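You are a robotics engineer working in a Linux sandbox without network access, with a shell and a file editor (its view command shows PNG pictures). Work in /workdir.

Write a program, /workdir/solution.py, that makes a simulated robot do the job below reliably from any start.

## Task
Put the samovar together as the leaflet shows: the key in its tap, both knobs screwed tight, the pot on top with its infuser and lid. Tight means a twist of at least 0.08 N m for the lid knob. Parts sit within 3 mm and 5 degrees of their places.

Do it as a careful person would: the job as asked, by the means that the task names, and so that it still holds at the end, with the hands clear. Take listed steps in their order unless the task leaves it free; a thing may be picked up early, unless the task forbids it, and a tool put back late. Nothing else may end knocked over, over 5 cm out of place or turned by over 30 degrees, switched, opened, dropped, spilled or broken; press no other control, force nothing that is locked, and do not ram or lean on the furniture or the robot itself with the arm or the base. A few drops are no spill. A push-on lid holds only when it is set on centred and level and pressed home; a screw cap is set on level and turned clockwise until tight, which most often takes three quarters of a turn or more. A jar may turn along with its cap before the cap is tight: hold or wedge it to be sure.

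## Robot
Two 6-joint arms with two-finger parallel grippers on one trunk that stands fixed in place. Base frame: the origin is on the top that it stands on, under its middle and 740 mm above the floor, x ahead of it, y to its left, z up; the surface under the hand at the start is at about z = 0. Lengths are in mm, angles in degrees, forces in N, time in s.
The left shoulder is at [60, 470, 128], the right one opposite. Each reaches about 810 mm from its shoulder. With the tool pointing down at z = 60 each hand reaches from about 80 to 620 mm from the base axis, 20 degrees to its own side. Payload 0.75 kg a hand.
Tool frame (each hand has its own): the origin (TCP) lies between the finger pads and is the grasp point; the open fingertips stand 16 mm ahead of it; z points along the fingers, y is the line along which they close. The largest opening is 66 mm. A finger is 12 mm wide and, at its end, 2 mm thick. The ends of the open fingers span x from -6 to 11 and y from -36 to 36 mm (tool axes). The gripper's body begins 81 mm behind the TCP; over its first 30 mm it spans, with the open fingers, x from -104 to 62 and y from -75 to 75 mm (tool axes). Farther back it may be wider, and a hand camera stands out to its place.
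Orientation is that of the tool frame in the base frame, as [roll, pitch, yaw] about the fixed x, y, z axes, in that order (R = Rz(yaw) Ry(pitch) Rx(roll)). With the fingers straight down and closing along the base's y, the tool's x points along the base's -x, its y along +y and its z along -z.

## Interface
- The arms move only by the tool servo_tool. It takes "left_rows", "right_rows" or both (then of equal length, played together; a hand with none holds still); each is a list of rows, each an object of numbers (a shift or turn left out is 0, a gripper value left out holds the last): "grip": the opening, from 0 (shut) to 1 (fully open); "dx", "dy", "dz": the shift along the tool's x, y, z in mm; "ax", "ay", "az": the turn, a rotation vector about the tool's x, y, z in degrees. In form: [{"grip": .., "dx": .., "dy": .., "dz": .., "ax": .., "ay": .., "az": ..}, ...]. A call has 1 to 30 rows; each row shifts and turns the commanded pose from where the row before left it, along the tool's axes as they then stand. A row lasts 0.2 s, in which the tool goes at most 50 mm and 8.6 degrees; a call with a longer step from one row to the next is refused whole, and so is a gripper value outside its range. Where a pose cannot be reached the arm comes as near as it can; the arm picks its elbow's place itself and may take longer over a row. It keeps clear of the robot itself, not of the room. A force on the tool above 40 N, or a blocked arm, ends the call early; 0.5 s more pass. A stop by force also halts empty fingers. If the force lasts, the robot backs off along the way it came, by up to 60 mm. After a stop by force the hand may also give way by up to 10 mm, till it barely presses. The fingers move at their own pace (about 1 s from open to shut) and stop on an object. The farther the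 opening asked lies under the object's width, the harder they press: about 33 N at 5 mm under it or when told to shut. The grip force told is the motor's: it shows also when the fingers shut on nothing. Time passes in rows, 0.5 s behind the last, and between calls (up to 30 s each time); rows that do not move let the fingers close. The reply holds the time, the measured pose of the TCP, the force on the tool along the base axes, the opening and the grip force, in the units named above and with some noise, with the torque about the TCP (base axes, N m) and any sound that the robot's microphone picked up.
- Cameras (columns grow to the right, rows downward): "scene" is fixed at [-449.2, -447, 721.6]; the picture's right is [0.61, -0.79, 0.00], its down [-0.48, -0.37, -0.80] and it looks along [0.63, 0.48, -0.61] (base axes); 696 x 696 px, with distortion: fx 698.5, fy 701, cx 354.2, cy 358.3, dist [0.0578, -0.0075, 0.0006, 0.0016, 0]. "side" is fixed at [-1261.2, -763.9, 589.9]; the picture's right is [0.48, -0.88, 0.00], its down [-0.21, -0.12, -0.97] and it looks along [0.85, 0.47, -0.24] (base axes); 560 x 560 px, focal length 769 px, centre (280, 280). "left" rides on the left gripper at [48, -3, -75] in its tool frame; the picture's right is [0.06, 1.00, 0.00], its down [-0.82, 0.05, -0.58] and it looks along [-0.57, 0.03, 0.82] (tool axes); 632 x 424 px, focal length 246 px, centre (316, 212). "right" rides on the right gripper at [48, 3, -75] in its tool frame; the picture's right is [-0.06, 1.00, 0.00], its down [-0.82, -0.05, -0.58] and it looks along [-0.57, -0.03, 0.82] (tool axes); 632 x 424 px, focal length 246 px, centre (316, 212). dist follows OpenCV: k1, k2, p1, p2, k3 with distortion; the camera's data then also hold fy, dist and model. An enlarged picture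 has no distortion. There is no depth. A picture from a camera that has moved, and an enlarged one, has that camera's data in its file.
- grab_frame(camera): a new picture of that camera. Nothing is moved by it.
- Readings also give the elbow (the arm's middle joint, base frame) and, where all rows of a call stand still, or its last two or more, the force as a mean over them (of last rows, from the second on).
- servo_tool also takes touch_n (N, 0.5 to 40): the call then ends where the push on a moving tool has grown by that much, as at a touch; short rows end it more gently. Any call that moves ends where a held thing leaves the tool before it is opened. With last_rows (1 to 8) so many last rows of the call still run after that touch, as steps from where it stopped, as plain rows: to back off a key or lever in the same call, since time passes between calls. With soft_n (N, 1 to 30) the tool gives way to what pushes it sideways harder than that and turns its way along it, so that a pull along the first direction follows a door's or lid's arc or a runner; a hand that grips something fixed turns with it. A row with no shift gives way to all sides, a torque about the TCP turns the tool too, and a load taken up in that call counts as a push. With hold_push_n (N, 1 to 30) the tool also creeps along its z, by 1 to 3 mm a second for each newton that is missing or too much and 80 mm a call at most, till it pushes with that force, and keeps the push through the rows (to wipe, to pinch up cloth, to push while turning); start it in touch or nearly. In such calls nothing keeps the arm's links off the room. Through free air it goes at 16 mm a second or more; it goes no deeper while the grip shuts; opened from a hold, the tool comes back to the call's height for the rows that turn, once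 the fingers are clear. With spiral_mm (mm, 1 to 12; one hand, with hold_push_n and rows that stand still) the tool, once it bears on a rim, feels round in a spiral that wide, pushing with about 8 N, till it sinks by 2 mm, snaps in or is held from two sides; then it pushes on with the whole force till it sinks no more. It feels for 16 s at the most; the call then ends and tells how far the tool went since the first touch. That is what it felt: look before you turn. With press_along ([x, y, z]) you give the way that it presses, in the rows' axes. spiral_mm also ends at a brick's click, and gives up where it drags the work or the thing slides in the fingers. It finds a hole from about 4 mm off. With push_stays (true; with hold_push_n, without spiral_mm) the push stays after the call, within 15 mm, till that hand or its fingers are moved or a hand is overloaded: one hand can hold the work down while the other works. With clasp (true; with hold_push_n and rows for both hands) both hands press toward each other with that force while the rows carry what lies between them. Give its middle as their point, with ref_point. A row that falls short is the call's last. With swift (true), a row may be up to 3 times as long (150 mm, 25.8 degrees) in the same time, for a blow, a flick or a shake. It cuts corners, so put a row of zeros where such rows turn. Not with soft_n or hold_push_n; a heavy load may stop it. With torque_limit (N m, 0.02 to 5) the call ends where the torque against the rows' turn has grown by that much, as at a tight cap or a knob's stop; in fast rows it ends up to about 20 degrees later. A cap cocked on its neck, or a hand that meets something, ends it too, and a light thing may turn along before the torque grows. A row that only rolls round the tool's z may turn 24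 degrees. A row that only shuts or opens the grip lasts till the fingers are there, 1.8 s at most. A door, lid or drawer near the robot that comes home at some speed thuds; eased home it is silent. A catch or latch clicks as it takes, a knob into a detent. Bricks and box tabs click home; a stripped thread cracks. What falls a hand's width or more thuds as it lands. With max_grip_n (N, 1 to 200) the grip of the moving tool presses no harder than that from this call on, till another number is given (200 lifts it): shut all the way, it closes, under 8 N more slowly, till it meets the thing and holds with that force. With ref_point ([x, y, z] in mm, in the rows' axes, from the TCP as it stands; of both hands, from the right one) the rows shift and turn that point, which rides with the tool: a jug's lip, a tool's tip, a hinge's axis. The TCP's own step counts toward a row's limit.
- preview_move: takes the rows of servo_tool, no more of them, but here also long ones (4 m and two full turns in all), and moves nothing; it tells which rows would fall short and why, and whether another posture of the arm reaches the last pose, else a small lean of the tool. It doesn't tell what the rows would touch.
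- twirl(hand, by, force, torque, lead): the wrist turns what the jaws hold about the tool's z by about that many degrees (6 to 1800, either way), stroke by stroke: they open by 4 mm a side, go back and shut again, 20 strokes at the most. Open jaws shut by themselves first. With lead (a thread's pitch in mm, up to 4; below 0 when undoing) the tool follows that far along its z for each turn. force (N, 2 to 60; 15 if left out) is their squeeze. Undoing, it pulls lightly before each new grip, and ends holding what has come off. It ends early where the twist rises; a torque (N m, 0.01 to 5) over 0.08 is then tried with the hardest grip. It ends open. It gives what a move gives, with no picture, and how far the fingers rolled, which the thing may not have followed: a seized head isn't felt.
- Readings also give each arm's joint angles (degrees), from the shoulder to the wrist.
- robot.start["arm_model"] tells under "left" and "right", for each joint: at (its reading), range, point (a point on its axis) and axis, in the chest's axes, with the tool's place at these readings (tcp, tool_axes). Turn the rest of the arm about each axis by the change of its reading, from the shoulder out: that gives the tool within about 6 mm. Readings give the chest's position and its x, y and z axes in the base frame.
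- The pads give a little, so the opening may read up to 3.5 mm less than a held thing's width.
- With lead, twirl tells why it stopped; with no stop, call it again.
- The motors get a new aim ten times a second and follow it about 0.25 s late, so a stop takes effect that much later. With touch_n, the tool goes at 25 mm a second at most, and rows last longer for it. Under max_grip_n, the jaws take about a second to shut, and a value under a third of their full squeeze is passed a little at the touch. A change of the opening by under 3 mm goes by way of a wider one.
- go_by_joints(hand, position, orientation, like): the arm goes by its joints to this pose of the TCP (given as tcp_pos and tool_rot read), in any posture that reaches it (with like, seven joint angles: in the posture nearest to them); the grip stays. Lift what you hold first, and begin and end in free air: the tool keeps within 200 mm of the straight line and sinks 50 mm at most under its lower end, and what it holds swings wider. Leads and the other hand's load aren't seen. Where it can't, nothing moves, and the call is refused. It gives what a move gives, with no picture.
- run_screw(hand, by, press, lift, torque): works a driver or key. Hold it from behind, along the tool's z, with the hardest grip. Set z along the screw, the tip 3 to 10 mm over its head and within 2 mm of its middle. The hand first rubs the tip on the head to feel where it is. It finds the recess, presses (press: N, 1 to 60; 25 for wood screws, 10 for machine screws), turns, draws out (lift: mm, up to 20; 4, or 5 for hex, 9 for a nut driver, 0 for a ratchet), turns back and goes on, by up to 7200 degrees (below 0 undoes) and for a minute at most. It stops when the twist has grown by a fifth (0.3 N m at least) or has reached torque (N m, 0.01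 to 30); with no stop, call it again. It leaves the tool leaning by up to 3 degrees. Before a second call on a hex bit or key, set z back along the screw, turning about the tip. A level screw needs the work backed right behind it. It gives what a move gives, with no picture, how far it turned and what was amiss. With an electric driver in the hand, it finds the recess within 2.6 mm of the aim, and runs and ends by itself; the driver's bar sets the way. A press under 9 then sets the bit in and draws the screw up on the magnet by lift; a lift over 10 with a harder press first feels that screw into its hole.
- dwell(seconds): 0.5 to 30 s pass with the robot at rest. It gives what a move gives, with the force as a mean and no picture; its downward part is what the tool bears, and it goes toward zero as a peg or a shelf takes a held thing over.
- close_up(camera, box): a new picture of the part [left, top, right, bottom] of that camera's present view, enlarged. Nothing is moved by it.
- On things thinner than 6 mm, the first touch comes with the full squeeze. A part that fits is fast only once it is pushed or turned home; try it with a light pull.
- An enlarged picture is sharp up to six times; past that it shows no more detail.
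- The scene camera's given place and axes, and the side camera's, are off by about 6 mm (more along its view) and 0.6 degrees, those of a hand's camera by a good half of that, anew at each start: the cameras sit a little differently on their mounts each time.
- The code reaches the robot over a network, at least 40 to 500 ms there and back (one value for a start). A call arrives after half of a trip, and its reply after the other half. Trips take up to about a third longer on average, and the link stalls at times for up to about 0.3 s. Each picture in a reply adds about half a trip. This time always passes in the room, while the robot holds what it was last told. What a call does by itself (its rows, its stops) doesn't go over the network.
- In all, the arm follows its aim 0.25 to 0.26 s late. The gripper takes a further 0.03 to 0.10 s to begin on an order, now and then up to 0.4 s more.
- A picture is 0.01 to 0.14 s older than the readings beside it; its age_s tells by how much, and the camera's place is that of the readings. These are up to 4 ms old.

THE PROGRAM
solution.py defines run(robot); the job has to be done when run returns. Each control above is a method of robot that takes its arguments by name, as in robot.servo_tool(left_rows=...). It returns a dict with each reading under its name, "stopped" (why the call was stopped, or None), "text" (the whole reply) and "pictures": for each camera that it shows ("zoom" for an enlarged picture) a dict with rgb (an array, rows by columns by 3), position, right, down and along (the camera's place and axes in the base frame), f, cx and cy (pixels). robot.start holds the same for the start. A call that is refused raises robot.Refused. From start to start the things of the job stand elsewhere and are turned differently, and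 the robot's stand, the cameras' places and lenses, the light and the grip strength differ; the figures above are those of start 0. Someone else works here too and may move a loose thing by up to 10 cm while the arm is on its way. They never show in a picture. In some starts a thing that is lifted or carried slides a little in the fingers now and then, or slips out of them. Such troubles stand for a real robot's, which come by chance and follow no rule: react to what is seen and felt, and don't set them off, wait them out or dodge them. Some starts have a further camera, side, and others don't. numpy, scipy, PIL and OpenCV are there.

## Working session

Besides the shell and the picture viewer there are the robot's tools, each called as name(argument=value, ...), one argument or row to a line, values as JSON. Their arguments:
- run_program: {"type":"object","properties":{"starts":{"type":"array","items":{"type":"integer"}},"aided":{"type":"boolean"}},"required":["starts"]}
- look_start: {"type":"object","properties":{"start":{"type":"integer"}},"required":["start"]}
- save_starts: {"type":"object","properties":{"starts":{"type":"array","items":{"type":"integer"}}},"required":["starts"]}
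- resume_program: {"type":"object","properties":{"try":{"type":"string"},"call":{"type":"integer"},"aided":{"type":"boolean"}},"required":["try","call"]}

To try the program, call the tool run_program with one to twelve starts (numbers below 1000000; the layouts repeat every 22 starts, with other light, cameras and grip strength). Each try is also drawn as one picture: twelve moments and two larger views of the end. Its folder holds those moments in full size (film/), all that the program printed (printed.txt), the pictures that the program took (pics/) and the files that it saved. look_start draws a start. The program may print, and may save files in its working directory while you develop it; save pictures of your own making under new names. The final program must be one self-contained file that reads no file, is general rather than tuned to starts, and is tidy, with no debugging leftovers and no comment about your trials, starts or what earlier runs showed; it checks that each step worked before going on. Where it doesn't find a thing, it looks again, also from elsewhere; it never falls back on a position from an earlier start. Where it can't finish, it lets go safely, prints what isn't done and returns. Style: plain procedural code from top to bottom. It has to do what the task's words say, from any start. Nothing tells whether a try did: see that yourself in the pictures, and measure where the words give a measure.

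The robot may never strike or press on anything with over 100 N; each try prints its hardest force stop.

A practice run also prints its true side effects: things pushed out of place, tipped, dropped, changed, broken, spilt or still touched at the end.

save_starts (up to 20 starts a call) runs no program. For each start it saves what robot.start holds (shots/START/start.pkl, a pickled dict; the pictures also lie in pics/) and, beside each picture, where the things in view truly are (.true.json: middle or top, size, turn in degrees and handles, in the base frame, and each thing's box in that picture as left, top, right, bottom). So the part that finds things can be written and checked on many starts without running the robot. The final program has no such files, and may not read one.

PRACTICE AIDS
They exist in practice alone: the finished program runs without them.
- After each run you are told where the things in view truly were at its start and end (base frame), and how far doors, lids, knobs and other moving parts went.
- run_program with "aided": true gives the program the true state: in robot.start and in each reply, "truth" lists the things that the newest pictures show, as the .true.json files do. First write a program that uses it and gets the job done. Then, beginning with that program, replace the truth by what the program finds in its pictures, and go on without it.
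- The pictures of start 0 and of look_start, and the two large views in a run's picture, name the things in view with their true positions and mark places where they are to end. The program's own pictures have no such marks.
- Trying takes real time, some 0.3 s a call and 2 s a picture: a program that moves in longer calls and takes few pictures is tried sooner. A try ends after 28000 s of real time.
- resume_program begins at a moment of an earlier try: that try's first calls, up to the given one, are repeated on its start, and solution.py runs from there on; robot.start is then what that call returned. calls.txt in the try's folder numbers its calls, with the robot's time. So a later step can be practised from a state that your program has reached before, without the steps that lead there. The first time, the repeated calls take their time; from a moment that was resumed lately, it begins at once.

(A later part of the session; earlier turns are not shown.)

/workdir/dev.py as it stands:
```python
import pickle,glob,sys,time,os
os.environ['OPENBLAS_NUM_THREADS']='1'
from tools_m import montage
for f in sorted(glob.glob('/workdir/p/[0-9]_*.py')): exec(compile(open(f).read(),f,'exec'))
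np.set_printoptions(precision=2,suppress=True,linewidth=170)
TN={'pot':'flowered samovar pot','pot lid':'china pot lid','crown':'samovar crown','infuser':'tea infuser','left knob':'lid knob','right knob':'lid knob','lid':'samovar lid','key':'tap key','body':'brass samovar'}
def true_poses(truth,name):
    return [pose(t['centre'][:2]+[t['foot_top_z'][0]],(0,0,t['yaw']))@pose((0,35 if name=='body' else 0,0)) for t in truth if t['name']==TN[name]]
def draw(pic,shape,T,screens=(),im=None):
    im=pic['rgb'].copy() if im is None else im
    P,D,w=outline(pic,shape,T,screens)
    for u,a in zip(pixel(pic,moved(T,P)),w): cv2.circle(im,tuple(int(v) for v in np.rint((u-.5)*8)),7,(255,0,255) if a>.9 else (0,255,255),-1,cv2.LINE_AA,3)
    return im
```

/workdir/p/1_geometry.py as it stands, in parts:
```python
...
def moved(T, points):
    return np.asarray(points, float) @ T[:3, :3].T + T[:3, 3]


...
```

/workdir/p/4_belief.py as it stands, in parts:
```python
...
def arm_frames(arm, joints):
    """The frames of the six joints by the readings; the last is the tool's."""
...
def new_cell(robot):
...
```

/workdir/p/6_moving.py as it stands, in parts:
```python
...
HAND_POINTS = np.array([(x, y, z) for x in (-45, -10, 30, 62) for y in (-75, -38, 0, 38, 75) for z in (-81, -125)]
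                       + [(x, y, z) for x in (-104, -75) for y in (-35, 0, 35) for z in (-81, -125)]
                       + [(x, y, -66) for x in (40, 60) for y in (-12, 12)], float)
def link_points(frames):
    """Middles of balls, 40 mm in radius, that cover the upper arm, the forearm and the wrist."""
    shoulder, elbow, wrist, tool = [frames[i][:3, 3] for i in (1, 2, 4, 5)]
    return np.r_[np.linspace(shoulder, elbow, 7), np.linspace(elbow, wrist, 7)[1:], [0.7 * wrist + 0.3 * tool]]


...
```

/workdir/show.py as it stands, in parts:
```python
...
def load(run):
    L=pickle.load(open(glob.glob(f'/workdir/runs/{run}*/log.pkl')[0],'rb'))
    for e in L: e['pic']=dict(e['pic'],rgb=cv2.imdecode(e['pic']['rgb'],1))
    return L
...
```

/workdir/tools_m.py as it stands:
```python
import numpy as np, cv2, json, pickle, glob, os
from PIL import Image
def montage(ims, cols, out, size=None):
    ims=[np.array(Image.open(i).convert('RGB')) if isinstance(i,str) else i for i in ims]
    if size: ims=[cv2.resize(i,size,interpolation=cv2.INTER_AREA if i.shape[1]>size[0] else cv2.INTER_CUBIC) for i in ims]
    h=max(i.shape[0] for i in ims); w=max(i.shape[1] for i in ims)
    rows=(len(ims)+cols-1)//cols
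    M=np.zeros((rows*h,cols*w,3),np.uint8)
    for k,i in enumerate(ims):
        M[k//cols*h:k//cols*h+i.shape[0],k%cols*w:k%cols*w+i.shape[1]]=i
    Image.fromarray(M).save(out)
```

```bash
cd /workdir && awk 'f||/plan left key/{f=1;print}' runs/016_start0/trace.txt | grep -v -E "low \[|settle|unseen" | cut -c1-250 | head -150
```

```text
[44] plan left key tilt 0 turn 0 joints [-87.1   1.6 122.5  -1.3  56.2  86.1] [-80.5  32.6  66.6  -1.3  81.1 -83.9]
[45] travel left [ 71.6 215.4 118.2] miss [-3.  -0.9  3.8  0.7 -0.8  0.6]
[46] gap left 45.6 45.0 0.1
[47]   see left key #32 share 0.66 sig 1.3 d [-0.1  0.3  1.8] [-0.5  0.8 -0.1] 
[50]   see left key #33 share 0.69 sig 1.0 d [-0.1  0.1  0.9] [-0.4  0.6 -0. ] 
[56] gap left 0 32.3 33.1
[58]   see left key #34 share 0.62 sig 1.3 d [-0.1 -0.7 -2.4] [-0.9 -1.2  0.2] 
[59] travel right [ 210. -300.  260.] miss [-1.2 -0.3 -0.8  0.4  0.3  0.2]
[61] travel left [133.7  16.3 183. ] miss [ 0.7 -0.4  1.1 -0.1  0.7 -0.4]
[62]   see left key #35 share 0.62 sig 0.7 d [ 0.8 -0.1 -1.2] [-0.  -0.2 -0.1] 
[63]   see left tap #36 share 0.75 sig 1.6 d [0.1 0.9 0.7] [-0.1 -0.4  1.7] 
[66]   see left key #37 share 0.61 sig 0.5 d [ 0.3 -0.2 -0.8] [-0.3  0.1 -0.2] 
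[67]   see left tap #38 share 0.78 sig 0.7 d [-0.2 -0.2  0.1] [-0.2 -0.6 -0. ] 
[73] lowered 24.3
[75]   see left key #39 share 0.62 sig 0.4 d [ 0.3 -0.  -0.8] [-0.1  0.1  0. ] 
[76]   see left tap #40 share 0.78 sig 0.6 d [-0.1  0.   0.1] [-0.2 -0.6 -0. ] 
[78]   see left key #41 share 0.62 sig 0.4 d [ 0.2  0.1 -0.6] [0.1 0.1 0.1] 
[79]   see left tap #42 share 0.78 sig 0.7 d [-0.4 -0.1  0.3] [-0.2 -0.5  0. ] 
[99] lowered -2.0
[100] gap left 45.6 45.7 0.0
[102]   see left key #43 share 0.63 sig 0.3 d [-0.3 -0.4  0.4] [-0.3  0.2  0.1] 
[103]   see left tap #44 share 0.73 sig 0.8 d [-0.2  0.3 -0.2] [-0.2 -0.3 -0.7] 
[103] SEAT key [ 0.5 -0.1  0.2 -0.2 -0.2  0.4] [131.2  16.   80.6] -88.8 TRUTH [('brass samovar', [209.0, 15.0, 92.0], [0.0, 183.0], -90.0, 0), ('tap key', [129.0, 15.0, 110.0], [80.0, 139.0], 91.0, 0)]
[104] travel right [ 210. -300.  260.] miss [-0.8 -0.   0.1  0.4  0.6  0.1]
[104] plan left lid tilt 10 turn 0 joints [-48.5  -3.5 131.9  -3.   42.    5.9] [-67.9  31.   53.5   0.4  85.9 -11.8]
[105] travel left [215.9 287.7 101.8] miss [ 1.1  1.7 -0.6 -0.1 -0.   0.3]
[106] gap left 64 63.9 0.0
[107]   see left lid #45 share 0.70 sig 0.7 d [-0.1  0.4 -0.4] [ 0.1  0.1 -0.5] 
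[111]   see left lid #46 share 0.67 sig 0.7 d [-0.1 -0.2 -0.5] [-0.   0.1 -0.1] 
[120] gap left 0 49.5 33.0
[122]   see left lid #47 share 0.66 sig 0.6 d [-0.  -0.5 -0.7] [-0.4  0.  -0. ] 
[123] travel right [ 183.  -157.3  307.2] miss [-1.2  2.1 -1.9 -0.1 -0.5  0.1]
[124] travel left [247.9  16.9 252.5] miss [-0.2 -2.4 -1.7  0.8  0.1  0.6]
[125]   see left lid #48 share 0.63 sig 0.2 d [ 0.   0.  -0.1] [0.1 0.  0.1] 
[126]   see right body #49 share 0.57 sig 2.2 d [ 0.3  0.2 -0.7] [-0.5  0.1 -0.4] 
[127]   see right lid #50 share 0.44 sig 1.7 d [-0.1  1.1 -0.2] [ 0.2 -0.4  0.9] 
[130]   see left lid #51 share 0.62 sig 0.3 d [-0.  -0.1 -0.1] [-0.   0.1 -0.2] 
[131]   see right body #52 share 0.56 sig 2.2 d [-0.1  0.2 -1.1] [-0.5  0.3 -0.2] 
[132]   see right lid #53 share 0.45 sig 2.3 d [ 0.1 -0.3  0.2] [-0.2 -0.2  1. ] 
[142] lowered 0.7
[143] gap left 64 63.5 0.1
[145]   see left lid #54 share 0.65 sig 0.5 d [-0.4 -0.2  1.1] [-0.  -0.  -0.4] 
[146]   see right lid #55 share 0.51 sig 1.3 d [-0.3 -1.4  0.9] [ 0.1 -0.   0.2] 
[147]   see right body #56 share 0.58 sig 2.1 d [-0.8  0.6 -1. ] [-0.1  0.6  0. ] 
[147] SEAT lid [ 0.5 -0.5  1.3  0.2  0.  -0.2] [246.5  18.5 177.4] -89.6 TRUTH [('brass samovar', [209.0, 15.0, 92.0], [0.0, 183.0], -90.0, 0), ('tap key', [129.0, 15.0, 110.0], [80.0, 139.0], 91.0, 0), ('samovar lid', [244.0, 15.0, 198.0], [176.0, 2
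[148] travel right [ 210. -300.  260.] miss [-2.5  0.3  0.8  0.3  0.8  0.1]
[148] plan left left knob tilt 0 turn -240 joints [-82.1  -5.6 136.5  -1.5  49.5   6.3] [-64.6  27.   59.4  -1.3  93.9  -6.8]
[149] travel left [ 85.4 277.3  89.2] miss [ 2.8 -2.1 -1.   0.8 -0.1  0.5]
[150] gap left 31 30.6 0.0
[151]   see left left knob #57 share 0.69 sig 1.4 d [ 1.1  1.  -0.1] [ 0. -1.  0.] 
[154]   see left left knob #58 share 0.75 sig 0.8 d [-0.3  0.3  0.4] [ 0.  -0.1 -0.1] 
[166] gap left 0 20.4 33.1
[168]   see left left knob #59 share 0.77 sig 0.4 d [-0.4  0.1  0.1] [-0.2 -0.2 -0. ] 
[169] travel right [ 210. -300.  260.] miss [-1.7  0.5  1.8  0.4  0.7 -0.1]
[170] travel left [246.6  73.7 251.9] miss [-1.5  1.3  1.6  0.3  0.5 -0. ]
[171]   see left left knob #60 share 0.81 sig 0.3 d [-0.2  0.2  0.4] [0.2 0.1 0. ] 
[172]   see left lid #61 share 0.65 sig 1.2 d [1.  0.1 0.5] [ 0.1 -0.4 -0. ] 
[176]   see left left knob #62 share 0.81 sig 0.1 d [-0.1  0.1  0.1] [0.1 0.1 0. ] 
[177]   see left lid #63 share 0.64 sig 0.6 d [ 0.1 -0.3 -0.4] [ 0.  -0.1  0. ] 
[189] lowered 2.6
[190] gap left 31 30.8 0.0
[192]   see left left knob #64 share 0.78 sig 1.1 d [-0.8 -0.1  3.3] [0.1 0.  0. ] 
[193]   see left lid #65 share 0.70 sig 1.2 d [-0.9 -0.1 -0.1] [-0.1  0.  -0. ] 
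[193] SEAT left knob [-0.1 -0.5  1.4  0.2 -0.1 -0. ] [246.9  73.4 189. ] 30.3 TRUTH [('brass samovar', [209.0, 15.0, 92.0], [0.0, 183.0], -90.0, 0), ('tap key', [129.0, 15.0, 110.0], [80.0, 139.0], 91.0, 0), ('samovar lid', [244.0, 15.0, 198.0], [176
[194] travel right [ 210. -300.  260.] miss [-1.7  0.4  0.3  0.2  0.7  0. ]
[195] travel left [246.5  73.5 274. ] miss [ 0.8 -0.3  3.4 -0.7 -0.1 -0.2]
[196] gap left 31 30.8 0.1
[197]   see left left knob #66 share 0.79 sig 0.8 d [-0.1  0.5  1.1] [-0.2 -0.1  0. ] 
[201]   see left left knob #67 share 0.75 sig 0.6 d [-0.1  0.   0.5] [-0.2  0.3 -0. ] 
[209] gap left 0 20.6 32.9
[211] roll -127.7 lag 0.77 [0.31, 0.18, 0.05] [4.45, -9.04, 2.83] [ 0.7  0.4 29.7] 20.6
[212] roll -103.7 lag 0.72 [-0.06, -0.09, 0.05] [2.51, -4.64, 0.59] [ 0.7  0.4 29.8] 20.6
[213] roll -79.7 lag 0.45 [-0.11, -0.13, 0.07] [-0.16, -0.63, 0.07] [ 0.8  0.8 30.1] 20.6
[214] roll -55.7 lag 0.65 [0.05, -0.06, 0.08] [1.37, -3.4, -0.12] [ 1.1  0.4 30.4] 20.6
[215] roll -31.7 lag 0.61 [-0.11, -0.2, 0.04] [0.98, -2.04, -0.03] [ 0.7  0.3 30.6] 20.6
[216] roll -7.7 lag 0.62 [0.25, 0.05, 0.01] [1.97, -5.62, 0.01] [ 0.3  0.5 31. ] 20.6
[217] roll 16.3 lag 0.45 [0.3, 0.04, 0.04] [3.38, -7.99, 1.18] [ 0.   0.4 30.6] 20.6
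[218] roll 40.3 lag 0.74 [0.27, 0.02, 0.05] [0.61, -2.61, 0.26] [ 0.2  0.6 30.7] 20.6
[219] roll 64.3 lag 0.65 [-0.07, -0.09, 0.04] [-0.92, 0.78, -0.09] [ 0.1  0.7 30.9] 20.6
[220] roll 88.3 lag 0.45 [0.09, -0.05, 0.06] [0.47, -1.55, 0.03] [ 0.3  0.9 31.1] 20.6
[221] roll 112.3 lag 0.65 [0.08, -0.04, 0.03] [0.27, -0.28, -0.14] [ 0.4  0.9 31.3] 20.6
[222] roll 136.3 lag 0.71 [0.17, -0.01, 0.05] [1.9, -4.3, -0.2] [ 0.7  0.8 31.3] 20.6
[223] roll 160.3 lag 0.69 [0.02, -0.08, 0.06] [-1.09, 1.73, 0.06] [ 1.3  1.  31.3] 20.6
[224] gap left 31 31.2 0.1
[227]   see left left knob #68 share 0.81 sig 3.3 d [ 1.5  1.  -0.6] [-0.1  0.3  0.3] 
[231] gap left 0 20.5 33.2
[233] roll -127.6 lag 0.85 [-0.01, 0.07, 0.03] [-1.01, 1.26, 3.44] [ 0.1 -0.3 29.4] 20.5
[234] roll -103.6 lag 0.87 [-0.01, 0.13, 0.04] [-0.97, 2.57, 2.92] [ 0.1 -0.1 29.3] 20.5
[235] roll -79.6 lag 1.0 [-0.18, 0.01, 0.04] [-0.8, 2.42, 3.32] [-0.  -0.1 29.3] 20.5
[236] roll -55.6 lag 0.78 [0.15, 0.13, 0.03] [0.39, -1.29, 8.04] [ 0.1 -0.3 29.2] 20.5
[237] roll -31.6 lag 0.99 [-0.21, 0.04, 0.04] [-1.76, 4.97, 1.37] [ 0.2 -0.3 29.1] 20.5
[238] roll -7.6 lag 1.05 [-0.07, 0.07, 0.03] [-0.26, 1.2, 5.17] [ 0.3 -0.3 29.1] 20.2
[239] roll 16.4 lag 0.81 [-0.22, 0.25, 0.01] [-1.35, 3.14, 1.41] [ 0.5 -0.3 29.1] 20.2
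[240] roll 40.4 lag 0.87 [0.3, 0.41, 0.08] [1.25, -1.37, 7.36] [ 0.9 -0.5 29. ] 20.2
[241] roll 64.4 lag 0.75 [0.19, 0.24, 0.04] [-0.52, 0.72, 3.34] [ 0.9 -0.4 29. ] 20.2
[242] roll 88.4 lag 0.76 [0.13, 0.15, 0.02] [0.31, -0.25, 4.83] [ 1.  -0.5 28.9] 20.2
[243] roll 112.4 lag 0.88 [0.25, 0.2, 0.04] [0.37, -1.38, 6.29] [ 1.  -0.5 28.9] 20.2
[244] roll 136.4 lag 0.79 [-0.17, 0.02, 0.05] [-1.27, 2.29, 1.81] [ 0.8 -0.6 28.8] 20.2
[245] roll 160.4 lag 0.7 [-0.18, 0.07, 0.01] [-0.82, 1.87, 3.26] [ 0.7 -0.6 28.8] 20.2
[246] gap left 31 31.2 0.2
[249]   see left left knob #69 share 0.77 sig 1.6 d [ 0.5  0.3 -1.4] [0.1 0.2 0.1] 
[252] gap left 0 20.4 33.1
[254] roll -127.3 lag 1.24 [0.08, 0.26, 0.02] [1.71, -1.51, 4.84] [-0.5 -0.7 29.3] 20.4
[255] roll -103.3 lag 1.02 [0.08, 0.21, 0.05] [1.73, -2.8, 5.56] [-0.5 -0.8 29.2] 20.4
[256] roll -79.3 lag 1.41 [0.13, 0.22, 0.02] [2.19, -4.34, 8.29] [-0.4 -0.7 29.2] 20.4
[257] roll -55.3 lag 1.21 [0.26, 0.03, 0.01] [2.8, -4.55, 8.97] [-0.3 -0.7 29.1] 20.4
[258] roll -31.3 lag 1.0 [-0.05, -0.11, 0.06] [-0.99, 1.63, 0.36] [-0.4 -0.6 29. ] 20.4
[259] roll -7.3 lag 1.05 [0.0, 0.28, 0.06] [2.29, -2.87, 4.41] [-0.  -0.6 29. ] 20.4
[260] roll 16.7 lag 0.82 [0.13, 0.06, 0.02] [3.39, -5.13, 5.88] [ 0.4 -0.5 28.9] 20.4
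[261] roll 40.7 lag 1.06 [0.19, 0.07, 0.08] [2.57, -3.01, 4.98] [ 0.6 -0.5 28.8] 20.4
[262] roll 64.7 lag 1.09 [-0.01, -0.03, 0.04] [0.56, 1.67, 0.52] [ 0.5 -0.4 28.8] 20.4
[263] roll 88.7 lag 0.82 [0.2, 0.03, 0.02] [2.4, -3.97, 6.2] [ 0.5 -0.4 28.7] 20.4
[264] roll 112.7 lag 1.14 [0.06, 0.06, 0.05] [2.16, -1.61, 3.12] [ 0.3 -0.4 28.7] 20.4
[265] roll 136.7 lag 1.35 [-0.13, 0.14, 0.05] [1.57, -1.7, 2.75] [ 0.1 -0.4 28.6] 20.4
[266] roll 160.7 lag 0.89 [0.1, 0.03, 0.05] [1.9, -2.52, 3.45] [-0.2 -0.6 28.6] 20.4
[267] gap left 31 30.4 0.0
[270]   see left left knob #70 share 0.76 sig 2.5 d [-0.8  0.1 -1.6] [-0.1  0.2 -0.3] 
[281] gap left 0 20.6 32.8
[283] roll -126.8 lag 1.24 [0.1, 0.02, 0.04] [0.38, -1.3, 1.86] [ 0.7 -0.3 31.3] 20.6
[284] roll -102.8 lag 1.34 [-0.15, 0.05, 0.03] [-0.4, 0.11, 0.61] [ 0.9 -0.1 31.5] 20.6
[285] roll -78.8 lag 1.24 [0.42, 0.14, 0.04] [2.07, -4.04, 2.77] [ 0.9 -0.4 31.2] 20.6
[286] roll -54.8 lag 1.13 [0.39, -0.03, 0.04] [2.41, -6.5, 5.24] [ 1.  -0.3 31.2] 20.6
[287] roll -30.8 lag 1.03 [0.0, -0.15, 0.03] [-0.02, 0.25, 0.15] [ 1.  -0.2 31.2] 20.6
[288] roll -6.8 lag 1.24 [-0.21, 0.04, 0.05] [-0.92, 2.12, 0.6] [ 1.  -0.3 31.2] 20.6
[289] roll 17.2 lag 1.03 [0.06, 0.07, 0.06] [1.4, -3.42, 0.83] [ 0.7 -0.1 31.1] 20.6
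[290] roll 41.2 lag 1.59 [-0.11, 0.14, 0.06] [0.48, -1.34, 0.69] [ 0.4 -0.2 31.2] 20.6
[291] roll 65.2 lag 1.27 [-0.16, 0.02, 0.02] [-1.67, 1.75, 0.25] [ 0.5 -0.2 31.3] 20.6
[292] roll 89.2 lag 0.86 [0.19, -0.02, 0.04] [1.48, -4.04, 2.21] [ 1.  -0.1 30.8] 20.6
[293] roll 113.2 lag 1.21 [0.25, -0.03, 0.06] [1.63, -3.0, 1.29] [ 1.1 -0.  30.9] 20.6
[294] roll 137.2 lag 1.33 [0.38, 0.01, 0.04] [2.5, -4.92, 3.62] [ 1.2  0.2 30.5] 20.6
[295] roll 161.2 lag 1.12 [0.12, -0.01, 0.01] [1.24, -2.55, 1.01] [ 1.4  0.3 30.5] 20.6
[296] gap left 31 30.4 0.0
[299]   see left left knob #71 share 0.80 sig 3.0 d [ 1.2  0.4 -1.9] [-0.1  0.7  0.8] 
[306] gap left 0 20.6 32.9
[308] roll -127.7 lag 1.21 [0.4, 0.05, 0.02] [2.06, -4.52, 12.75] [-0.7  0.3 29.3] 20.6
[309] roll -103.7 lag 1.55 [0.22, 0.03, 0.06] [-0.5, 1.8, 4.62] [-0.7  0.2 29.3] 20.6
[310] roll -79.7 lag 1.35 [0.34, 0.05, 0.01] [1.46, -2.26, 8.29] [-0.8  0.1 29.2] 20.6
[311] roll -55.7 lag 1.46 [0.2, 0.19, 0.03] [1.11, -2.5, 8.7] [-0.7  0.2 29.1] 20.6
[312] roll -31.7 lag 1.25 [-0.05, -0.17, 0.04] [-1.71, 4.49, 2.03] [-0.8  0.1 29.1] 20.6
[313] roll -7.7 lag 1.44 [0.19, 0.01, 0.08] [-0.43, 2.45, 3.86] [-0.7  0.1 29. ] 20.6
[314] roll 16.3 lag 1.45 [0.25, -0.01, 0.05] [0.21, 0.39, 6.71] [-0.8 -0.1 29. ] 20.6
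[315] roll 40.3 lag 2.06 [-0.29, -0.01, 0.14] [-1.37, 3.61, 1.54] [-0.6 -0.3 29. ] 20.6
[316] gap left 31 30.8 0.1
[317] gap left 31 30.8 0.1
[319]   see left left knob #72 share 0.83 sig 0.4 d [-0.6 -0.4  0.1] [ 0.3 -0.1  0. ] 
[320]   see left lid #73 share 0.64 sig 2.2 d [-2.8 -0.2  0.6] [-0.1  0.6 -1.8] 
[320] SEAT left knob [ 0.1 -0.2 -0.1  0.1 -0.4 -0. ] [246.8  74.  187.6] 30.3 TRUTH [('brass samovar', [208.0, 15.0, 92.0], [0.0, 183.0], -90.0, 0), ('tap key', [129.0, 15.0, 110.0], [80.0, 139.0], 91.0, 0), ('samovar lid', [244.0, 15.0, 198.0], [176
[321] travel right [ 210. -300.  260.] miss [-1.1  0.8  0.5  0.2  0.7 -0.1]
[321] plan left right knob tilt 15 turn -45 joints [ -94.8   -8.1  140.4    9.7   60.1 -147.4] [-67.3  39.6  41.2  -6.7  85.5  21.1]
[322] travel left [ 70.4 320.3  87. ] miss [-3.5  1.6  0.7  0.1  0.6  1.1]
```

```bash
cd /workdir && awk 'f||/plan left right knob/{f=1;print}' runs/016_start0/trace.txt | grep -v -E "^ |unseen" | cut -c1-600 | head -20; grep SEAT runs/016_start0/trace.txt | sed 's/.*TRUTH//' ; sed -n '/^\[67\]/,/^\[74\]/p' runs/016_start0/trace.txt | cut -c1-150; sed -n '/^\[154\]/,/^\[166\]/p' runs/016_start0/trace.txt | cut -c1-150
```

```text
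[321] plan left right knob tilt 15 turn -45 joints [ -94.8   -8.1  140.4    9.7   60.1 -147.4] [-67.3  39.6  41.2  -6.7  85.5  21.1]
[322] travel left [ 70.4 320.3  87. ] miss [-3.5  1.6  0.7  0.1  0.6  1.1]
[323] gap left 31 30.8 0.1
[324]   see left right knob #74 share 0.75 sig 1.2 d [0.4 0.8 0.2] [-0.7 -0.2  0.1] 
[325] settle 1 miss [-1.3  0.3  6.2 -0.2  0.7  0.8]
[327]   see left right knob #75 share 0.70 sig 1.0 d [ 0.  -0.4  0. ] [-0.9 -0.3  0.1] 
[328] settle 1 miss [-0.  -0.2  3.3 -0.1 -0.1 -0. ]
[329] !! servo_tool None ["left hand out of reach, approached as far as the arm can: row 1 (row 1: the arm would meet the robot's body; short by 5.0 mm and 0.0 degrees)"]
[329] Traceback (most recent call last):
RuntimeError: a pose was out of reach

[329] END {'body': ([247.6, 18.8, 0.1], np.float64(-89.4)), 'holder': ([74.8, 216.1, 8.2], np.float64(94.4)), 'tap': ([131.9, 17.6, 102.5], np.float64(-89.4)), 'key': ([131.7, 17.0, 80.8], np.float64(-88.4)), 'lid': ([247.2, 18.3, 177.4], np.float64(-89.7)), 'left knob': ([247.1, 73.8, 187.5], np.float64(30.3)), 'right knob': ([82.2, 332.5, 4.2], np.float64(0.0)), 'crown': ([100.2, -286.9, 4.2], np.float64(-0.0)), 'pot': ([255.4, -240.0, 4.2], np.float64(-84.4)), 'infuser': ([145.4, -190.9, 4.1], np.float64(-0.0)), 'pot lid': ([189.6, -313.2, 4.2], np.float64(0.0))} [array([-0.2, -0.1,  0.3,  
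 [('brass samovar', [209.0, 15.0, 92.0], [0.0, 183.0], -90.0, 0), ('tap key', [129.0, 15.0, 110.0], [80.0, 139.0], 91.0, 0)]
 [('brass samovar', [209.0, 15.0, 92.0], [0.0, 183.0], -90.0, 0), ('tap key', [129.0, 15.0, 110.0], [80.0, 139.0], 91.0, 0), ('samovar lid', [244.0, 15.0, 198.0], [176.0, 219.0], -91.0, 0)]
 [('brass samovar', [209.0, 15.0, 92.0], [0.0, 183.0], -90.0, 0), ('tap key', [129.0, 15.0, 110.0], [80.0, 139.0], 91.0, 0), ('samovar lid', [244.0, 15.0, 198.0], [176.0, 219.0], -91.0, 0), ('lid knobTrue', [244.0, 71.0, 203.0], [189.0, 217.0], -56.0, 0)]
 [('brass samovar', [208.0, 15.0, 92.0], [0.0, 183.0], -90.0, 0), ('tap key', [129.0, 15.0, 110.0], [80.0, 139.0], 91.0, 0), ('samovar lid', [244.0, 15.0, 198.0], [176.0, 219.0], -92.0, 0), ('lid knobTrue', [246.0, 71.0, 200.0], [186.0, 214.0], -52.0, 0)]
[67]   see left tap #38 share 0.78 sig 0.7 d [-0.2 -0.2  0.1] [-0.2 -0.6 -0. ] 
[67]   unseen right key
[69] settle 2 miss [-0.1 -0.3 -1.  -0.2  0.1 -0.2]
[70]    low [ 0.3  0.1 25.3  0.2 -0.2  0.1] [1.4, -6.4, 2.7]
[71]    low [ 0.2  0.  25.2  0.2 -0.2  0.1] [0.7, -2.6, -0.5]
[72]    low [ 0.1  0.  25.   0.2 -0.2  0.1] [0.9, -2.9, 1.6]
[73]    low [ 0.2 -0.6 24.3  0.1 -0.2 -0.4] [-1.5, 4.3, -1.8]
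[73] lowered 24.3
[75]   see left key #39 share 0.62 sig 0.4 d [ 0.3 -0.  -0.8] [-0.1  0.1  0. ] 
[75]   unseen right tap
[76]   see left tap #40 share 0.78 sig 0.6 d [-0.1  0.   0.1] [-0.2 -0.6 -0. ] 
[76]   unseen right key
[76] settle 0 miss [-0.   0.7  1.8  0.3 -0.  -0. ]
[78]   see left key #41 share 0.62 sig 0.4 d [ 0.2  0.1 -0.6] [0.1 0.1 0.1] 
[78]   unseen right tap
[79]   see left tap #42 share 0.78 sig 0.7 d [-0.4 -0.1  0.3] [-0.2 -0.5  0. ] 
[79]   unseen right key
[82] settle 3 miss [ 0.2  0.2 -0.4 -0.1 -0.1 -0.1]
[83]    low [-0.3 -0.1 27.1  0.   0.1  0.1] [-0.1, -2.2, 2.0]
[84]    low [-0.9  0.  24.8 -0.1  0.2  0.1] [-0.6, -3.0, 2.7]
[85]    low [ 0.5  0.2 23.4  0.  -0.1  0.1] [0.2, -1.6, 3.6]
[86]    low [ 0.4  0.3 21.7  0.  -0.1  0.1] [0.2, -0.5, 3.4]
[87]    low [ 0.1 -0.2 18.  -0.1 -0.   0.1] [-0.7, -1.5, 3.9]
[88]    low [-0.2 -0.3 16.7 -0.1  0.1  0.1] [-0.4, -1.2, 2.7]
[89]    low [-0.4 -0.2 13.1 -0.1  0.4 -0.3] [-1.6, 2.4, 0.6]
[90]    low [-0.6 -0.  12.5 -0.1  0.5 -0.3] [-0.4, -0.4, 3.0]
[91]    low [ 0.5 -0.2  8.6 -0.1  0.2 -0.1] [1.0, -1.9, 3.6]
[92]    low [ 0.   0.7  5.9 -0.1  0.3  0.1] [-1.5, 6.7, -1.9]
[93]    low [ 0.   0.7  5.7 -0.1  0.3  0.1] [-0.6, 2.9, 1.4]
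[94]    low [ 0.3  0.9  4.2 -0.   0.3  0.2] [0.5, -0.5, 3.2]
[95]    low [-0.   0.9  2.9 -0.   0.3  0.2] [0.7, -1.3, 2.4]
[96]    low [ 0.2  0.8 -1.3  0.1  0.2  0.1] [0.2, -1.0, 2.2]
[97]    low [ 0.4  0.6 -1.6  0.1  0.1  0. ] [-0.9, -4.4, 9.6]
[98]    low [ 0.6  0.6 -1.8  0.1 -0.   0. ] [0.2, -4.2, 14.5]
[99]    low [ 0.5  0.3 -2.   0.1 -0.3  0. ] [1.0, -0.7, 12.0]
[99] lowered -2.0
[100] gap left 45.6 45.7 0.0
[102]   see left key #43 share 0.63 sig 0.3 d [-0.3 -0.4  0.4] [-0.3  0.2  0.1] 
[102]   unseen right key
[103]   see left tap #44 share 0.73 sig 0.8 d [-0.2  0.3 -0.2] [-0.2 -0.3 -0.7] 
[103]   unseen right tap
[103] SEAT key [ 0.5 -0.1  0.2 -0.2 -0.2  0.4] [131.2  16.   80.6] -88.8 TRUTH [('brass samovar', [209.0, 15.0, 92.0], [0.0, 183.0], -90.0, 0), ('tap 
[104] travel right [ 210. -300.  260.] miss [-0.8 -0.   0.1  0.4  0.6  0.1]
[104] plan left lid tilt 10 turn 0 joints [-48.5  -3.5 131.9  -3.   42.    5.9] [-67.9  31.   53.5   0.4  85.9 -11.8]
[105] travel left [215.9 287.7 101.8] miss [ 1.1  1.7 -0.6 -0.1 -0.   0.3]
[106] gap left 64 63.9 0.0
[107]   see left lid #45 share 0.70 sig 0.7 d [-0.1  0.4 -0.4] [ 0.1  0.1 -0.5] 
[109] settle 2 miss [-0.1  0.8  4.3  0.2  0.2  0.1]
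[111]   see left lid #46 share 0.67 sig 0.7 d [-0.1 -0.2 -0.5] [-0.   0.1 -0.1] 
[116] settle 5 miss [-0.2  0.5  1.2  0.1  0.  -0.1]
[119] settle 2 miss [-0.   0.5  0.  -0.3 -0.   0.2]
[120] gap left 0 49.5 33.0
[122]   see left lid #47 share 0.66 sig 0.6 d [-0.  -0.5 -0.7] [-0.4  0.  -0. ] 
[123] travel right [ 183.  -157.3  307.2] miss [-1.2  2.1 -1.9 -0.1 -0.5  0.1]
[124] travel left [247.9  16.9 252.5] miss [-0.2 -2.4 -1.7  0.8  0.1  0.6]
[125]   see left lid #48 share 0.63 sig 0.2 d [ 0.   0.  -0.1] [0.1 0.  0.1] 
[126]   see right body #49 share 0.57 sig 2.2 d [ 0.3  0.2 -0.7] [-0.5  0.1 -0.4] 
[126]   unseen left body
[127]   see right lid #50 share 0.44 sig 1.7 d [-0.1  1.1 -0.2] [ 0.2 -0.4  0.9] 
[128] settle 1 miss [-0.2  0.  -4.7 -0.1 -0.2 -0.4]
[130]   see left lid #51 share 0.62 sig 0.3 d [-0.  -0.1 -0.1] [-0.   0.1 -0.2] 
[131]   see right body #52 share 0.56 sig 2.2 d [-0.1  0.2 -1.1] [-0.5  0.3 -0.2] 
[131]   unseen left body
[132]   see right lid #53 share 0.45 sig 2.3 d [ 0.1 -0.3  0.2] [-0.2 -0.2  1. ] 
[134] settle 2 miss [ 0.4 -0.3  2.4  0.3 -0.2  0.2]
[135]    low [-0.4  0.8 10.2  0.   0.3 -0.2] [5.1, -9.6, 1.2]
[136]    low [ 0.1  0.7  7.8 -0.   0.2  0.2] [4.7, -10.9, 2.5]
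[137]    low [-0.3  0.1  4.6 -0.1  0.3  0.2] [5.6, -13.0, 2.2]
[138]    low [ 0.2 -0.1  2.1 -0.1  0.3  0.2] [5.9, -11.9, 2.1]
[139]    low [ 0.1 -1.   1.2 -0.1  0.2  0.1] [4.6, -12.5, 2.7]
[140]    low [ 0.1 -1.   0.9 -0.1 -0.  -0. ] [4.9, -11.7, 2.7]
[141]    low [ 0.  -1.   0.8 -0.  -0.1 -0. ] [2.6, -8.4, 0.9]
[142]    low [ 0.4 -0.5  0.8  0.  -0.2 -0. ] [2.4, -9.0, 3.9]
[142] lowered 0.7
[143] gap left 64 63.5 0.1
[145]   see left lid #54 share 0.65 sig 0.5 d [-0.4 -0.2  1.1] [-0.  -0.  -0.4] 
[146]   see right lid #55 share 0.51 sig 1.3 d [-0.3 -1.4  0.9] [ 0.1 -0.   0.2] 
[146]   unseen left body
[147]   see right body #56 share 0.58 sig 2.1 d [-0.8  0.6 -1. ] [-0.1  0.6  0. ] 
[147] SEAT lid [ 0.5 -0.5  1.3  0.2  0.  -0.2] [246.5  18.5 177.4] -89.6 TRUTH [('brass samovar', [209.0, 15.0, 92.0], [0.0, 183.0], -90.0, 0), ('tap 
[148] travel right [ 210. -300.  260.] miss [-2.5  0.3  0.8  0.3  0.8  0.1]
[148] plan left left knob tilt 0 turn -240 joints [-82.1  -5.6 136.5  -1.5  49.5   6.3] [-64.6  27.   59.4  -1.3  93.9  -6.8]
[149] travel left [ 85.4 277.3  89.2] miss [ 2.8 -2.1 -1.   0.8 -0.1  0.5]
[150] gap left 31 30.6 0.0
[151]   see left left knob #57 share 0.69 sig 1.4 d [ 1.1  1.  -0.1] [ 0. -1.  0.] 
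[152] settle 1 miss [ 0.3 -0.8  5.4  0.2 -0.2  0.2]
[154]   see left left knob #58 share 0.75 sig 0.8 d [-0.3  0.3  0.4] [ 0.  -0.1 -0.1] 
[154] settle 0 miss [-0.9  0.2  4.3  0.4  0.   0.1]
[165] settle 10 miss [-0.2 -0.5  0.1  0.2  0.1  0.1]
[166] gap left 0 20.4 33.1
[168]   see left left knob #59 share 0.77 sig 0.4 d [-0.4  0.1  0.1] [-0.2 -0.2 -0. ] 
[169] travel right [ 210. -300.  260.] miss [-1.7  0.5  1.8  0.4  0.7 -0.1]
[170] travel left [246.6  73.7 251.9] miss [-1.5  1.3  1.6  0.3  0.5 -0. ]
[171]   see left left knob #60 share 0.81 sig 0.3 d [-0.2  0.2  0.4] [0.2 0.1 0. ] 
[171]   unseen right lid
[172]   see left lid #61 share 0.65 sig 1.2 d [1.  0.1 0.5] [ 0.1 -0.4 -0. ] 
[172]   unseen right left knob
[174] settle 2 miss [-0.   0.5 -3.7 -0.2  0.   0. ]
[176]   see left left knob #62 share 0.81 sig 0.1 d [-0.1  0.1  0.1] [0.1 0.1 0. ] 
[176]   unseen right lid
[177]   see left lid #63 share 0.64 sig 0.6 d [ 0.1 -0.3 -0.4] [ 0.  -0.1  0. ] 
[177]   unseen right left knob
[180] settle 3 miss [ 0.   0.1  0.5 -0.1 -0.1 -0.1]
[181]    low [ 0.   1.2 11.8  0.3  0.1  0.1] [4.9, -11.2, 3.2]
[182]    low [ 0.4  0.5 11.   0.2  0.1  0.1] [4.9, -10.7, 3.9]
[183]    low [ 0.5 -0.9  9.8 -0.2  0.1  0.1] [4.7, -8.9, 4.0]
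[184]    low [0.4 0.1 6.1 0.1 0.1 0.1] [4.9, -9.8, 3.7]
[185]    low [0.3 0.3 4.8 0.1 0.1 0.1] [4.5, -7.9, 1.4]
[186]    low [ 0.8  0.1  3.7  0.  -0.3 -0. ] [5.0, -8.4, 3.2]
[187]    low [-0.5  0.1  2.6 -0.1 -0.1 -0. ] [3.9, -8.3, 2.9]
[188]    low [-0.5 -0.   2.6 -0.3 -0.  -0. ] [3.9, -10.6, 6.4]
[189]    low [-0.5 -0.   2.6 -0.6 -0.  -0. ] [2.0, -5.8, 3.1]
[189] lowered 2.6
[190] gap left 31 30.8 0.0
[192]   see left left knob #64 share 0.78 sig 1.1 d [-0.8 -0.1  3.3] [0.1 0.  0. ] 
[192]   unseen right left knob
[193]   see left lid #65 share 0.70 sig 1.2 d [-0.9 -0.1 -0.1] [-0.1  0.  -0. ] 
[193]   unseen right lid
[193] SEAT left knob [-0.1 -0.5  1.4  0.2 -0.1 -0. ] [246.9  73.4 189. ] 30.3 TRUTH [('brass samovar', [209.0, 15.0, 92.0], [0.0, 183.0], -90.0, 0), (
[194] travel right [ 210. -300.  260.] miss [-1.7  0.4  0.3  0.2  0.7  0. ]
[195] travel left [246.5  73.5 274. ] miss [ 0.8 -0.3  3.4 -0.7 -0.1 -0.2]
[196] gap left 31 30.8 0.1
[197]   see left left knob #66 share 0.79 sig 0.8 d [-0.1  0.5  1.1] [-0.2 -0.1  0. ] 
[199] settle 2 miss [-0.1 -0.7  5.7  0.2  0.5  0.2]
[201]   see left left knob #67 share 0.75 sig 0.6 d [-0.1  0.   0.5] [-0.2  0.3 -0. ] 
[202] settle 1 miss [-0.1  0.8 -4.8  0.2  0.7  0.2]
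[208] settle 5 miss [ 0.1 -0.4 -0.5  0.1 -0.   0.1]
[209] gap left 0 20.6 32.9
[211] roll -127.7 lag 0.77 [0.31, 0.18, 0.05] [4.45, -9.04, 2.83] [ 0.7  0.4 29.7] 20.6
[212] roll -103.7 lag 0.72 [-0.06, -0.09, 0.05] [2.51, -4.64, 0.59] [ 0.7  0.4 29.8] 20.6
[213] roll -79.7 lag 0.45 [-0.11, -0.13, 0.07] [-0.16, -0.63, 0.07] [ 0.8  0.8 30.1] 20.6
[214] roll -55.7 lag 0.65 [0.05, -0.06, 0.08] [1.37, -3.4, -0.12] [ 1.1  0.4 30.4] 20.6
[215] roll -31.7 lag 0.61 [-0.11, -0.2, 0.04] [0.98, -2.04, -0.03] [ 0.7  0.3 30.6] 20.6
[216] roll -7.7 lag 0.62 [0.25, 0.05, 0.01] [1.97, -5.62, 0.01] [ 0.3  0.5 31. ] 20.6
[217] roll 16.3 lag 0.45 [0.3, 0.04, 0.04] [3.38, -7.99, 1.18] [ 0.   0.4 30.6] 20.6
[218] roll 40.3 lag 0.74 [0.27, 0.02, 0.05] [0.61, -2.61, 0.26] [ 0.2  0.6 30.7] 20.6
[219] roll 64.3 lag 0.65 [-0.07, -0.09, 0.04] [-0.92, 0.78, -0.09] [ 0.1  0.7 30.9] 20.6
[220] roll 88.3 lag 0.45 [0.09, -0.05, 0.06] [0.47, -1.55, 0.03] [ 0.3  0.9 31.1] 20.6
[221] roll 112.3 lag 0.65 [0.08, -0.04, 0.03] [0.27, -0.28, -0.14] [ 0.4  0.9 31.3] 20.6
[222] roll 136.3 lag 0.71 [0.17, -0.01, 0.05] [1.9, -4.3, -0.2] [ 0.7  0.8 31.3] 20.6
[223] roll 160.3 lag 0.69 [0.02, -0.08, 0.06] [-1.09, 1.73, 0.06] [ 1.3  1.  31.3] 20.6
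[224] gap left 31 31.2 0.1
[227]   see left left knob #68 share 0.81 sig 3.3 d [ 1.5  1.  -0.6] [-0.1  0.3  0.3] 
[230] settle 3 miss [-0.2  0.1 -0.4 -0.1 -0.3  0.3]
[231] gap left 0 20.5 33.2
[233] roll -127.6 lag 0.85 [-0.01, 0.07, 0.03] [-1.01, 1.26, 3.44] [ 0.1 -0.3 29.4] 20.5
[234] roll -103.6 lag 0.87 [-0.01, 0.13, 0.04] [-0.97, 2.57, 2.92] [ 0.1 -0.1 29.3] 20.5
[235] roll -79.6 lag 1.0 [-0.18, 0.01, 0.04] [-0.8, 2.42, 3.32] [-0.  -0.1 29.3] 20.5
[236] roll -55.6 lag 0.78 [0.15, 0.13, 0.03] [0.39, -1.29, 8.04] [ 0.1 -0.3 29.2] 20.5
[237] roll -31.6 lag 0.99 [-0.21, 0.04, 0.04] [-1.76, 4.97, 1.37] [ 0.2 -0.3 29.1] 20.5
[238] roll -7.6 lag 1.05 [-0.07, 0.07, 0.03] [-0.26, 1.2, 5.17] [ 0.3 -0.3 29.1] 20.2
[239] roll 16.4 lag 0.81 [-0.22, 0.25, 0.01] [-1.35, 3.14, 1.41] [ 0.5 -0.3 29.1] 20.2
[240] roll 40.4 lag 0.87 [0.3, 0.41, 0.08] [1.25, -1.37, 7.36] [ 0.9 -0.5 29. ] 20.2
[241] roll 64.4 lag 0.75 [0.19, 0.24, 0.04] [-0.52, 0.72, 3.34] [ 0.9 -0.4 29. ] 20.2
[242] roll 88.4 lag 0.76 [0.13, 0.15, 0.02] [0.31, -0.25, 4.83] [ 1.  -0.5 28.9] 20.2
[243] roll 112.4 lag 0.88 [0.25, 0.2, 0.04] [0.37, -1.38, 6.29] [ 1.  -0.5 28.9] 20.2
[244] roll 136.4 lag 0.79 [-0.17, 0.02, 0.05] [-1.27, 2.29, 1.81] [ 0.8 -0.6 28.8] 20.2
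[245] roll 160.4 lag 0.7 [-0.18, 0.07, 0.01] [-0.82, 1.87, 3.26] [ 0.7 -0.6 28.8] 20.2
[246] gap left 31 31.2 0.2
[249]   see left left knob #69 share 0.77 sig 1.6 d [ 0.5  0.3 -1.4] [0.1 0.2 0.1] 
[251] settle 2 miss [-0.4  0.4 -0.7  0.   0.  -0.5]
[252] gap left 0 20.4 33.1
[254] roll -127.3 lag 1.24 [0.08, 0.26, 0.02] [1.71, -1.51, 4.84] [-0.5 -0.7 29.3] 20.4
[255] roll -103.3 lag 1.02 [0.08, 0.21, 0.05] [1.73, -2.8, 5.56] [-0.5 -0.8 29.2] 20.4
[256] roll -79.3 lag 1.41 [0.13, 0.22, 0.02] [2.19, -4.34, 8.29] [-0.4 -0.7 29.2] 20.4
[257] roll -55.3 lag 1.21 [0.26, 0.03, 0.01] [2.8, -4.55, 8.97] [-0.3 -0.7 29.1] 20.4
[258] roll -31.3 lag 1.0 [-0.05, -0.11, 0.06] [-0.99, 1.63, 0.36] [-0.4 -0.6 29. ] 20.4
[259] roll -7.3 lag 1.05 [0.0, 0.28, 0.06] [2.29, -2.87, 4.41] [-0.  -0.6 29. ] 20.4
[260] roll 16.7 lag 0.82 [0.13, 0.06, 0.02] [3.39, -5.13, 5.88] [ 0.4 -0.5 28.9] 20.4
[261] roll 40.7 lag 1.06 [0.19, 0.07, 0.08] [2.57, -3.01, 4.98] [ 0.6 -0.5 28.8] 20.4
[262] roll 64.7 lag 1.09 [-0.01, -0.03, 0.04] [0.56, 1.67, 0.52] [ 0.5 -0.4 28.8] 20.4
[263] roll 88.7 lag 0.82 [0.2, 0.03, 0.02] [2.4, -3.97, 6.2] [ 0.5 -0.4 28.7] 20.4
[264] roll 112.7 lag 1.14 [0.06, 0.06, 0.05] [2.16, -1.61, 3.12] [ 0.3 -0.4 28.7] 20.4
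[265] roll 136.7 lag 1.35 [-0.13, 0.14, 0.05] [1.57, -1.7, 2.75] [ 0.1 -0.4 28.6] 20.4
[266] roll 160.7 lag 0.89 [0.1, 0.03, 0.05] [1.9, -2.52, 3.45] [-0.2 -0.6 28.6] 20.4
[267] gap left 31 30.4 0.0
[270]   see left left knob #70 share 0.76 sig 2.5 d [-0.8  0.1 -1.6] [-0.1  0.2 -0.3] 
[280] settle 10 miss [0.6 0.3 1.2 0.1 0.  0.3]
[281] gap left 0 20.6 32.8
[283] roll -126.8 lag 1.24 [0.1, 0.02, 0.04] [0.38, -1.3, 1.86] [ 0.7 -0.3 31.3] 20.6
[284] roll -102.8 lag 1.34 [-0.15, 0.05, 0.03] [-0.4, 0.11, 0.61] [ 0.9 -0.1 31.5] 20.6
[285] roll -78.8 lag 1.24 [0.42, 0.14, 0.04] [2.07, -4.04, 2.77] [ 0.9 -0.4 31.2] 20.6
[286] roll -54.8 lag 1.13 [0.39, -0.03, 0.04] [2.41, -6.5, 5.24] [ 1.  -0.3 31.2] 20.6
[287] roll -30.8 lag 1.03 [0.0, -0.15, 0.03] [-0.02, 0.25, 0.15] [ 1.  -0.2 31.2] 20.6
[288] roll -6.8 lag 1.24 [-0.21, 0.04, 0.05] [-0.92, 2.12, 0.6] [ 1.  -0.3 31.2] 20.6
[289] roll 17.2 lag 1.03 [0.06, 0.07, 0.06] [1.4, -3.42, 0.83] [ 0.7 -0.1 31.1] 20.6
[290] roll 41.2 lag 1.59 [-0.11, 0.14, 0.06] [0.48, -1.34, 0.69] [ 0.4 -0.2 31.2] 20.6
[291] roll 65.2 lag 1.27 [-0.16, 0.02, 0.02] [-1.67, 1.75, 0.25] [ 0.5 -0.2 31.3] 20.6
[292] roll 89.2 lag 0.86 [0.19, -0.02, 0.04] [1.48, -4.04, 2.21] [ 1.  -0.1 30.8] 20.6
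[293] roll 113.2 lag 1.21 [0.25, -0.03, 0.06] [1.63, -3.0, 1.29] [ 1.1 -0.  30.9] 20.6
[294] roll 137.2 lag 1.33 [0.38, 0.01, 0.04] [2.5, -4.92, 3.62] [ 1.2  0.2 30.5] 20.6
[295] roll 161.2 lag 1.12 [0.12, -0.01, 0.01] [1.24, -2.55, 1.01] [ 1.4  0.3 30.5] 20.6
[296] gap left 31 30.4 0.0
[299]   see left left knob #71 share 0.80 sig 3.0 d [ 1.2  0.4 -1.9] [-0.1  0.7  0.8] 
[305] settle 6 miss [-0.  -0.4 -0.7  0.   0.3 -0.1]
[306] gap left 0 20.6 32.9
[308] roll -127.7 lag 1.21 [0.4, 0.05, 0.02] [2.06, -4.52, 12.75] [-0.7  0.3 29.3] 20.6
[309] roll -103.7 lag 1.55 [0.22, 0.03, 0.06] [-0.5, 1.8, 4.62] [-0.7  0.2 29.3] 20.6
[310] roll -79.7 lag 1.35 [0.34, 0.05, 0.01] [1.46, -2.26, 8.29] [-0.8  0.1 29.2] 20.6
[311] roll -55.7 lag 1.46 [0.2, 0.19, 0.03] [1.11, -2.5, 8.7] [-0.7  0.2 29.1] 20.6
[312] roll -31.7 lag 1.25 [-0.05, -0.17, 0.04] [-1.71, 4.49, 2.03] [-0.8  0.1 29.1] 20.6
[313] roll -7.7 lag 1.44 [0.19, 0.01, 0.08] [-0.43, 2.45, 3.86] [-0.7  0.1 29. ] 20.6
[314] roll 16.3 lag 1.45 [0.25, -0.01, 0.05] [0.21, 0.39, 6.71] [-0.8 -0.1 29. ] 20.6
[315] roll 40.3 lag 2.06 [-0.29, -0.01, 0.14] [-1.37, 3.61, 1.54] [-0.6 -0.3 29. ] 20.6
[316] gap left 31 30.8 0.1
[317] gap left 31 30.8 0.1
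[319]   see left left knob #72 share 0.83 sig 0.4 d [-0.6 -0.4  0.1] [ 0.3 -0.1  0. ] 
[319]   unseen right left knob
[320]   see left lid #73 share 0.64 sig 2.2 d [-2.8 -0.2  0.6] [-0.1  0.6 -1.8] 
[320]   unseen right lid
[320] SEAT left knob [ 0.1 -0.2 -0.1  0.1 -0.4 -0. ] [246.8  74.  187.6] 30.3 TRUTH [('brass samovar', [208.0, 15.0, 92.0], [0.0, 183.0], -90.0, 0), (
[321] travel right [ 210. -300.  260.] miss [-1.1  0.8  0.5  0.2  0.7 -0.1]
[321] plan left right knob tilt 15 turn -45 joints [ -94.8   -8.1  140.4    9.7   60.1 -147.4] [-67.3  39.6  41.2  -6.7  85.5  21.1]
[322] travel left [ 70.4 320.3  87. ] miss [-3.5  1.6  0.7  0.1  0.6  1.1]
[323] gap left 31 30.8 0.1
[324]   see left right knob #74 share 0.75 sig 1.2 d [0.4 0.8 0.2] [-0.7 -0.2  0.1] 
[325] settle 1 miss [-1.3  0.3  6.2 -0.2  0.7  0.8]
[327]   see left right knob #75 share 0.70 sig 1.0 d [ 0.  -0.4  0. ] [-0.9 -0.3  0.1] 
[328] settle 1 miss [-0.  -0.2  3.3 -0.1 -0.1 -0. ]
[329] !! servo_tool None ["left hand out of reach, approached as far as the arm can: row 1 (row 1: the arm would meet the robot's body; short by 5.0 m
[329] Traceback (most recent call last):
  File "solution.py", line 1359, in run
    try: _run(_Spy(robot))
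         ~~~~^^^^^^^^^^^^^
  File "solution.py", line 1304, in run
    screw_knob(cell, 'right', 'right knob')
    ~~~~~~~~~~^^^^^^^^^^^^^^^^^^^^^^^^^^^^^
  File "solution.py", line 1258, in screw_knob
    fit_part(cell, 'left', name)
    ~~~~~~~~^^^^^^^^^^^^^^^^^^^^
  File "solution.py", line 1251, in fit_part
    place = put(cell, hand, name, part['support'], pose(part['seat']), part['entry'], range(0, 51, 5))
  File "solution.py", line 1232, in put
    pick_up(cell, hand, name, grip)
    ~~~~~~~^^^^^^^^^^^^^^^^^^^^^^^^
  File "solution.py", line 1135, in pick_up
    take_hold(cell, hand, name, grip)
    ~~~~~~~~~^^^^^^^^^^^^^^^^^^^^^^^^
  File "solution.py", line 1126, in take_hold
    glide(cell, hand, where(cell, name) @ grip @ pose((0, 0, -3)), 5)
    ~~~~~^^^^^^^^^^^^^^^^^^^^^^^^^^^^^^^^^^^^^^^^^^^^^^^^^^^^^^^^^^^^
  File "solution.py", line 962, in glide
    drive(cell, hand, [joints + lead for joints in path + path[-1:] * 2])
    ~~~~~^^^^^^^^^^^^^^^^^^^^^^^^^^^^^^^^^^^^^^^^^^^^^^^^^^^^^^^^^^^^^^^^
  File "solution.py", line 900, in drive
    raise RuntimeError(reply['stopped'] or 'a pose was out of reach')
RuntimeError: a pose was out of reach

[329] END {'body': ([247.6, 18.8, 0.1], np.float64(-89.4)), 'holder': ([74.8, 216.1, 8.2], np.float64(94.4)), 'tap': ([131.9, 17.6, 102.5], np.float64
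[154]   see left left knob #58 share 0.75 sig 0.8 d [-0.3  0.3  0.4] [ 0.  -0.1 -0.1] 
[154] settle 0 miss [-0.9  0.2  4.3  0.4  0.   0.1]
[165] settle 10 miss [-0.2 -0.5  0.1  0.2  0.1  0.1]
[166] gap left 0 20.4 33.1
```

```bash
cd /workdir && cat > /tmp/t.py <<'EOF'
exec(open('/workdir/dev.py').read())
from types import SimpleNamespace as NS
st=pickle.load(open('/workdir/shots/0/start.pkl','rb')); cell=new_cell(NS(start=st))
for q in ([-94.8,-8.1,140.4,9.7,60.1,-147.4],[-82.1,-5.6,136.5,-1.5,49.5,6.3],[-87.1,1.6,122.5,-1.3,56.2,86.1]):
    fr=arm_frames(cell['left'],np.array(q)); links=link_points(fr); body=moved(fr[-1],HAND_POINTS)
    d=np.linalg.norm(body[:,None]-links[:7],axis=2); print(d.min(0), body[d[:,0].argmin()]-cell['left']['shoulder'], fr[-1][:3,3])
EOF
python /tmp/t.py; python -c "
from PIL import Image
import glob
im=Image.open(sorted(glob.glob('/workdir/runs/016_start0/film/*.png'))[-1]); print(im.size); w=im.size[0]; im.crop((0,int(w*.1),int(w*.6),int(w*.7))).resize((800,800),Image.LANCZOS).save('/workdir/v/a.png')"
```

```text
[ 75.17  83.98 100.83 135.93 178.85 225.16 273.14] [-20.58 -72.28  -1.57] [ 77.56 330.48  35.59]
[134.81 140.75 159.81 190.66 228.83 271.25 316.2 ] [  21.83 -132.62  -10.4 ] [ 82.94 275.76  36.21]
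[181.45 179.78 182.23 198.22 224.89 258.95 297.89] [  30.65 -177.85   18.81] [ 69.19 214.2   65.78]
(640, 400)
```

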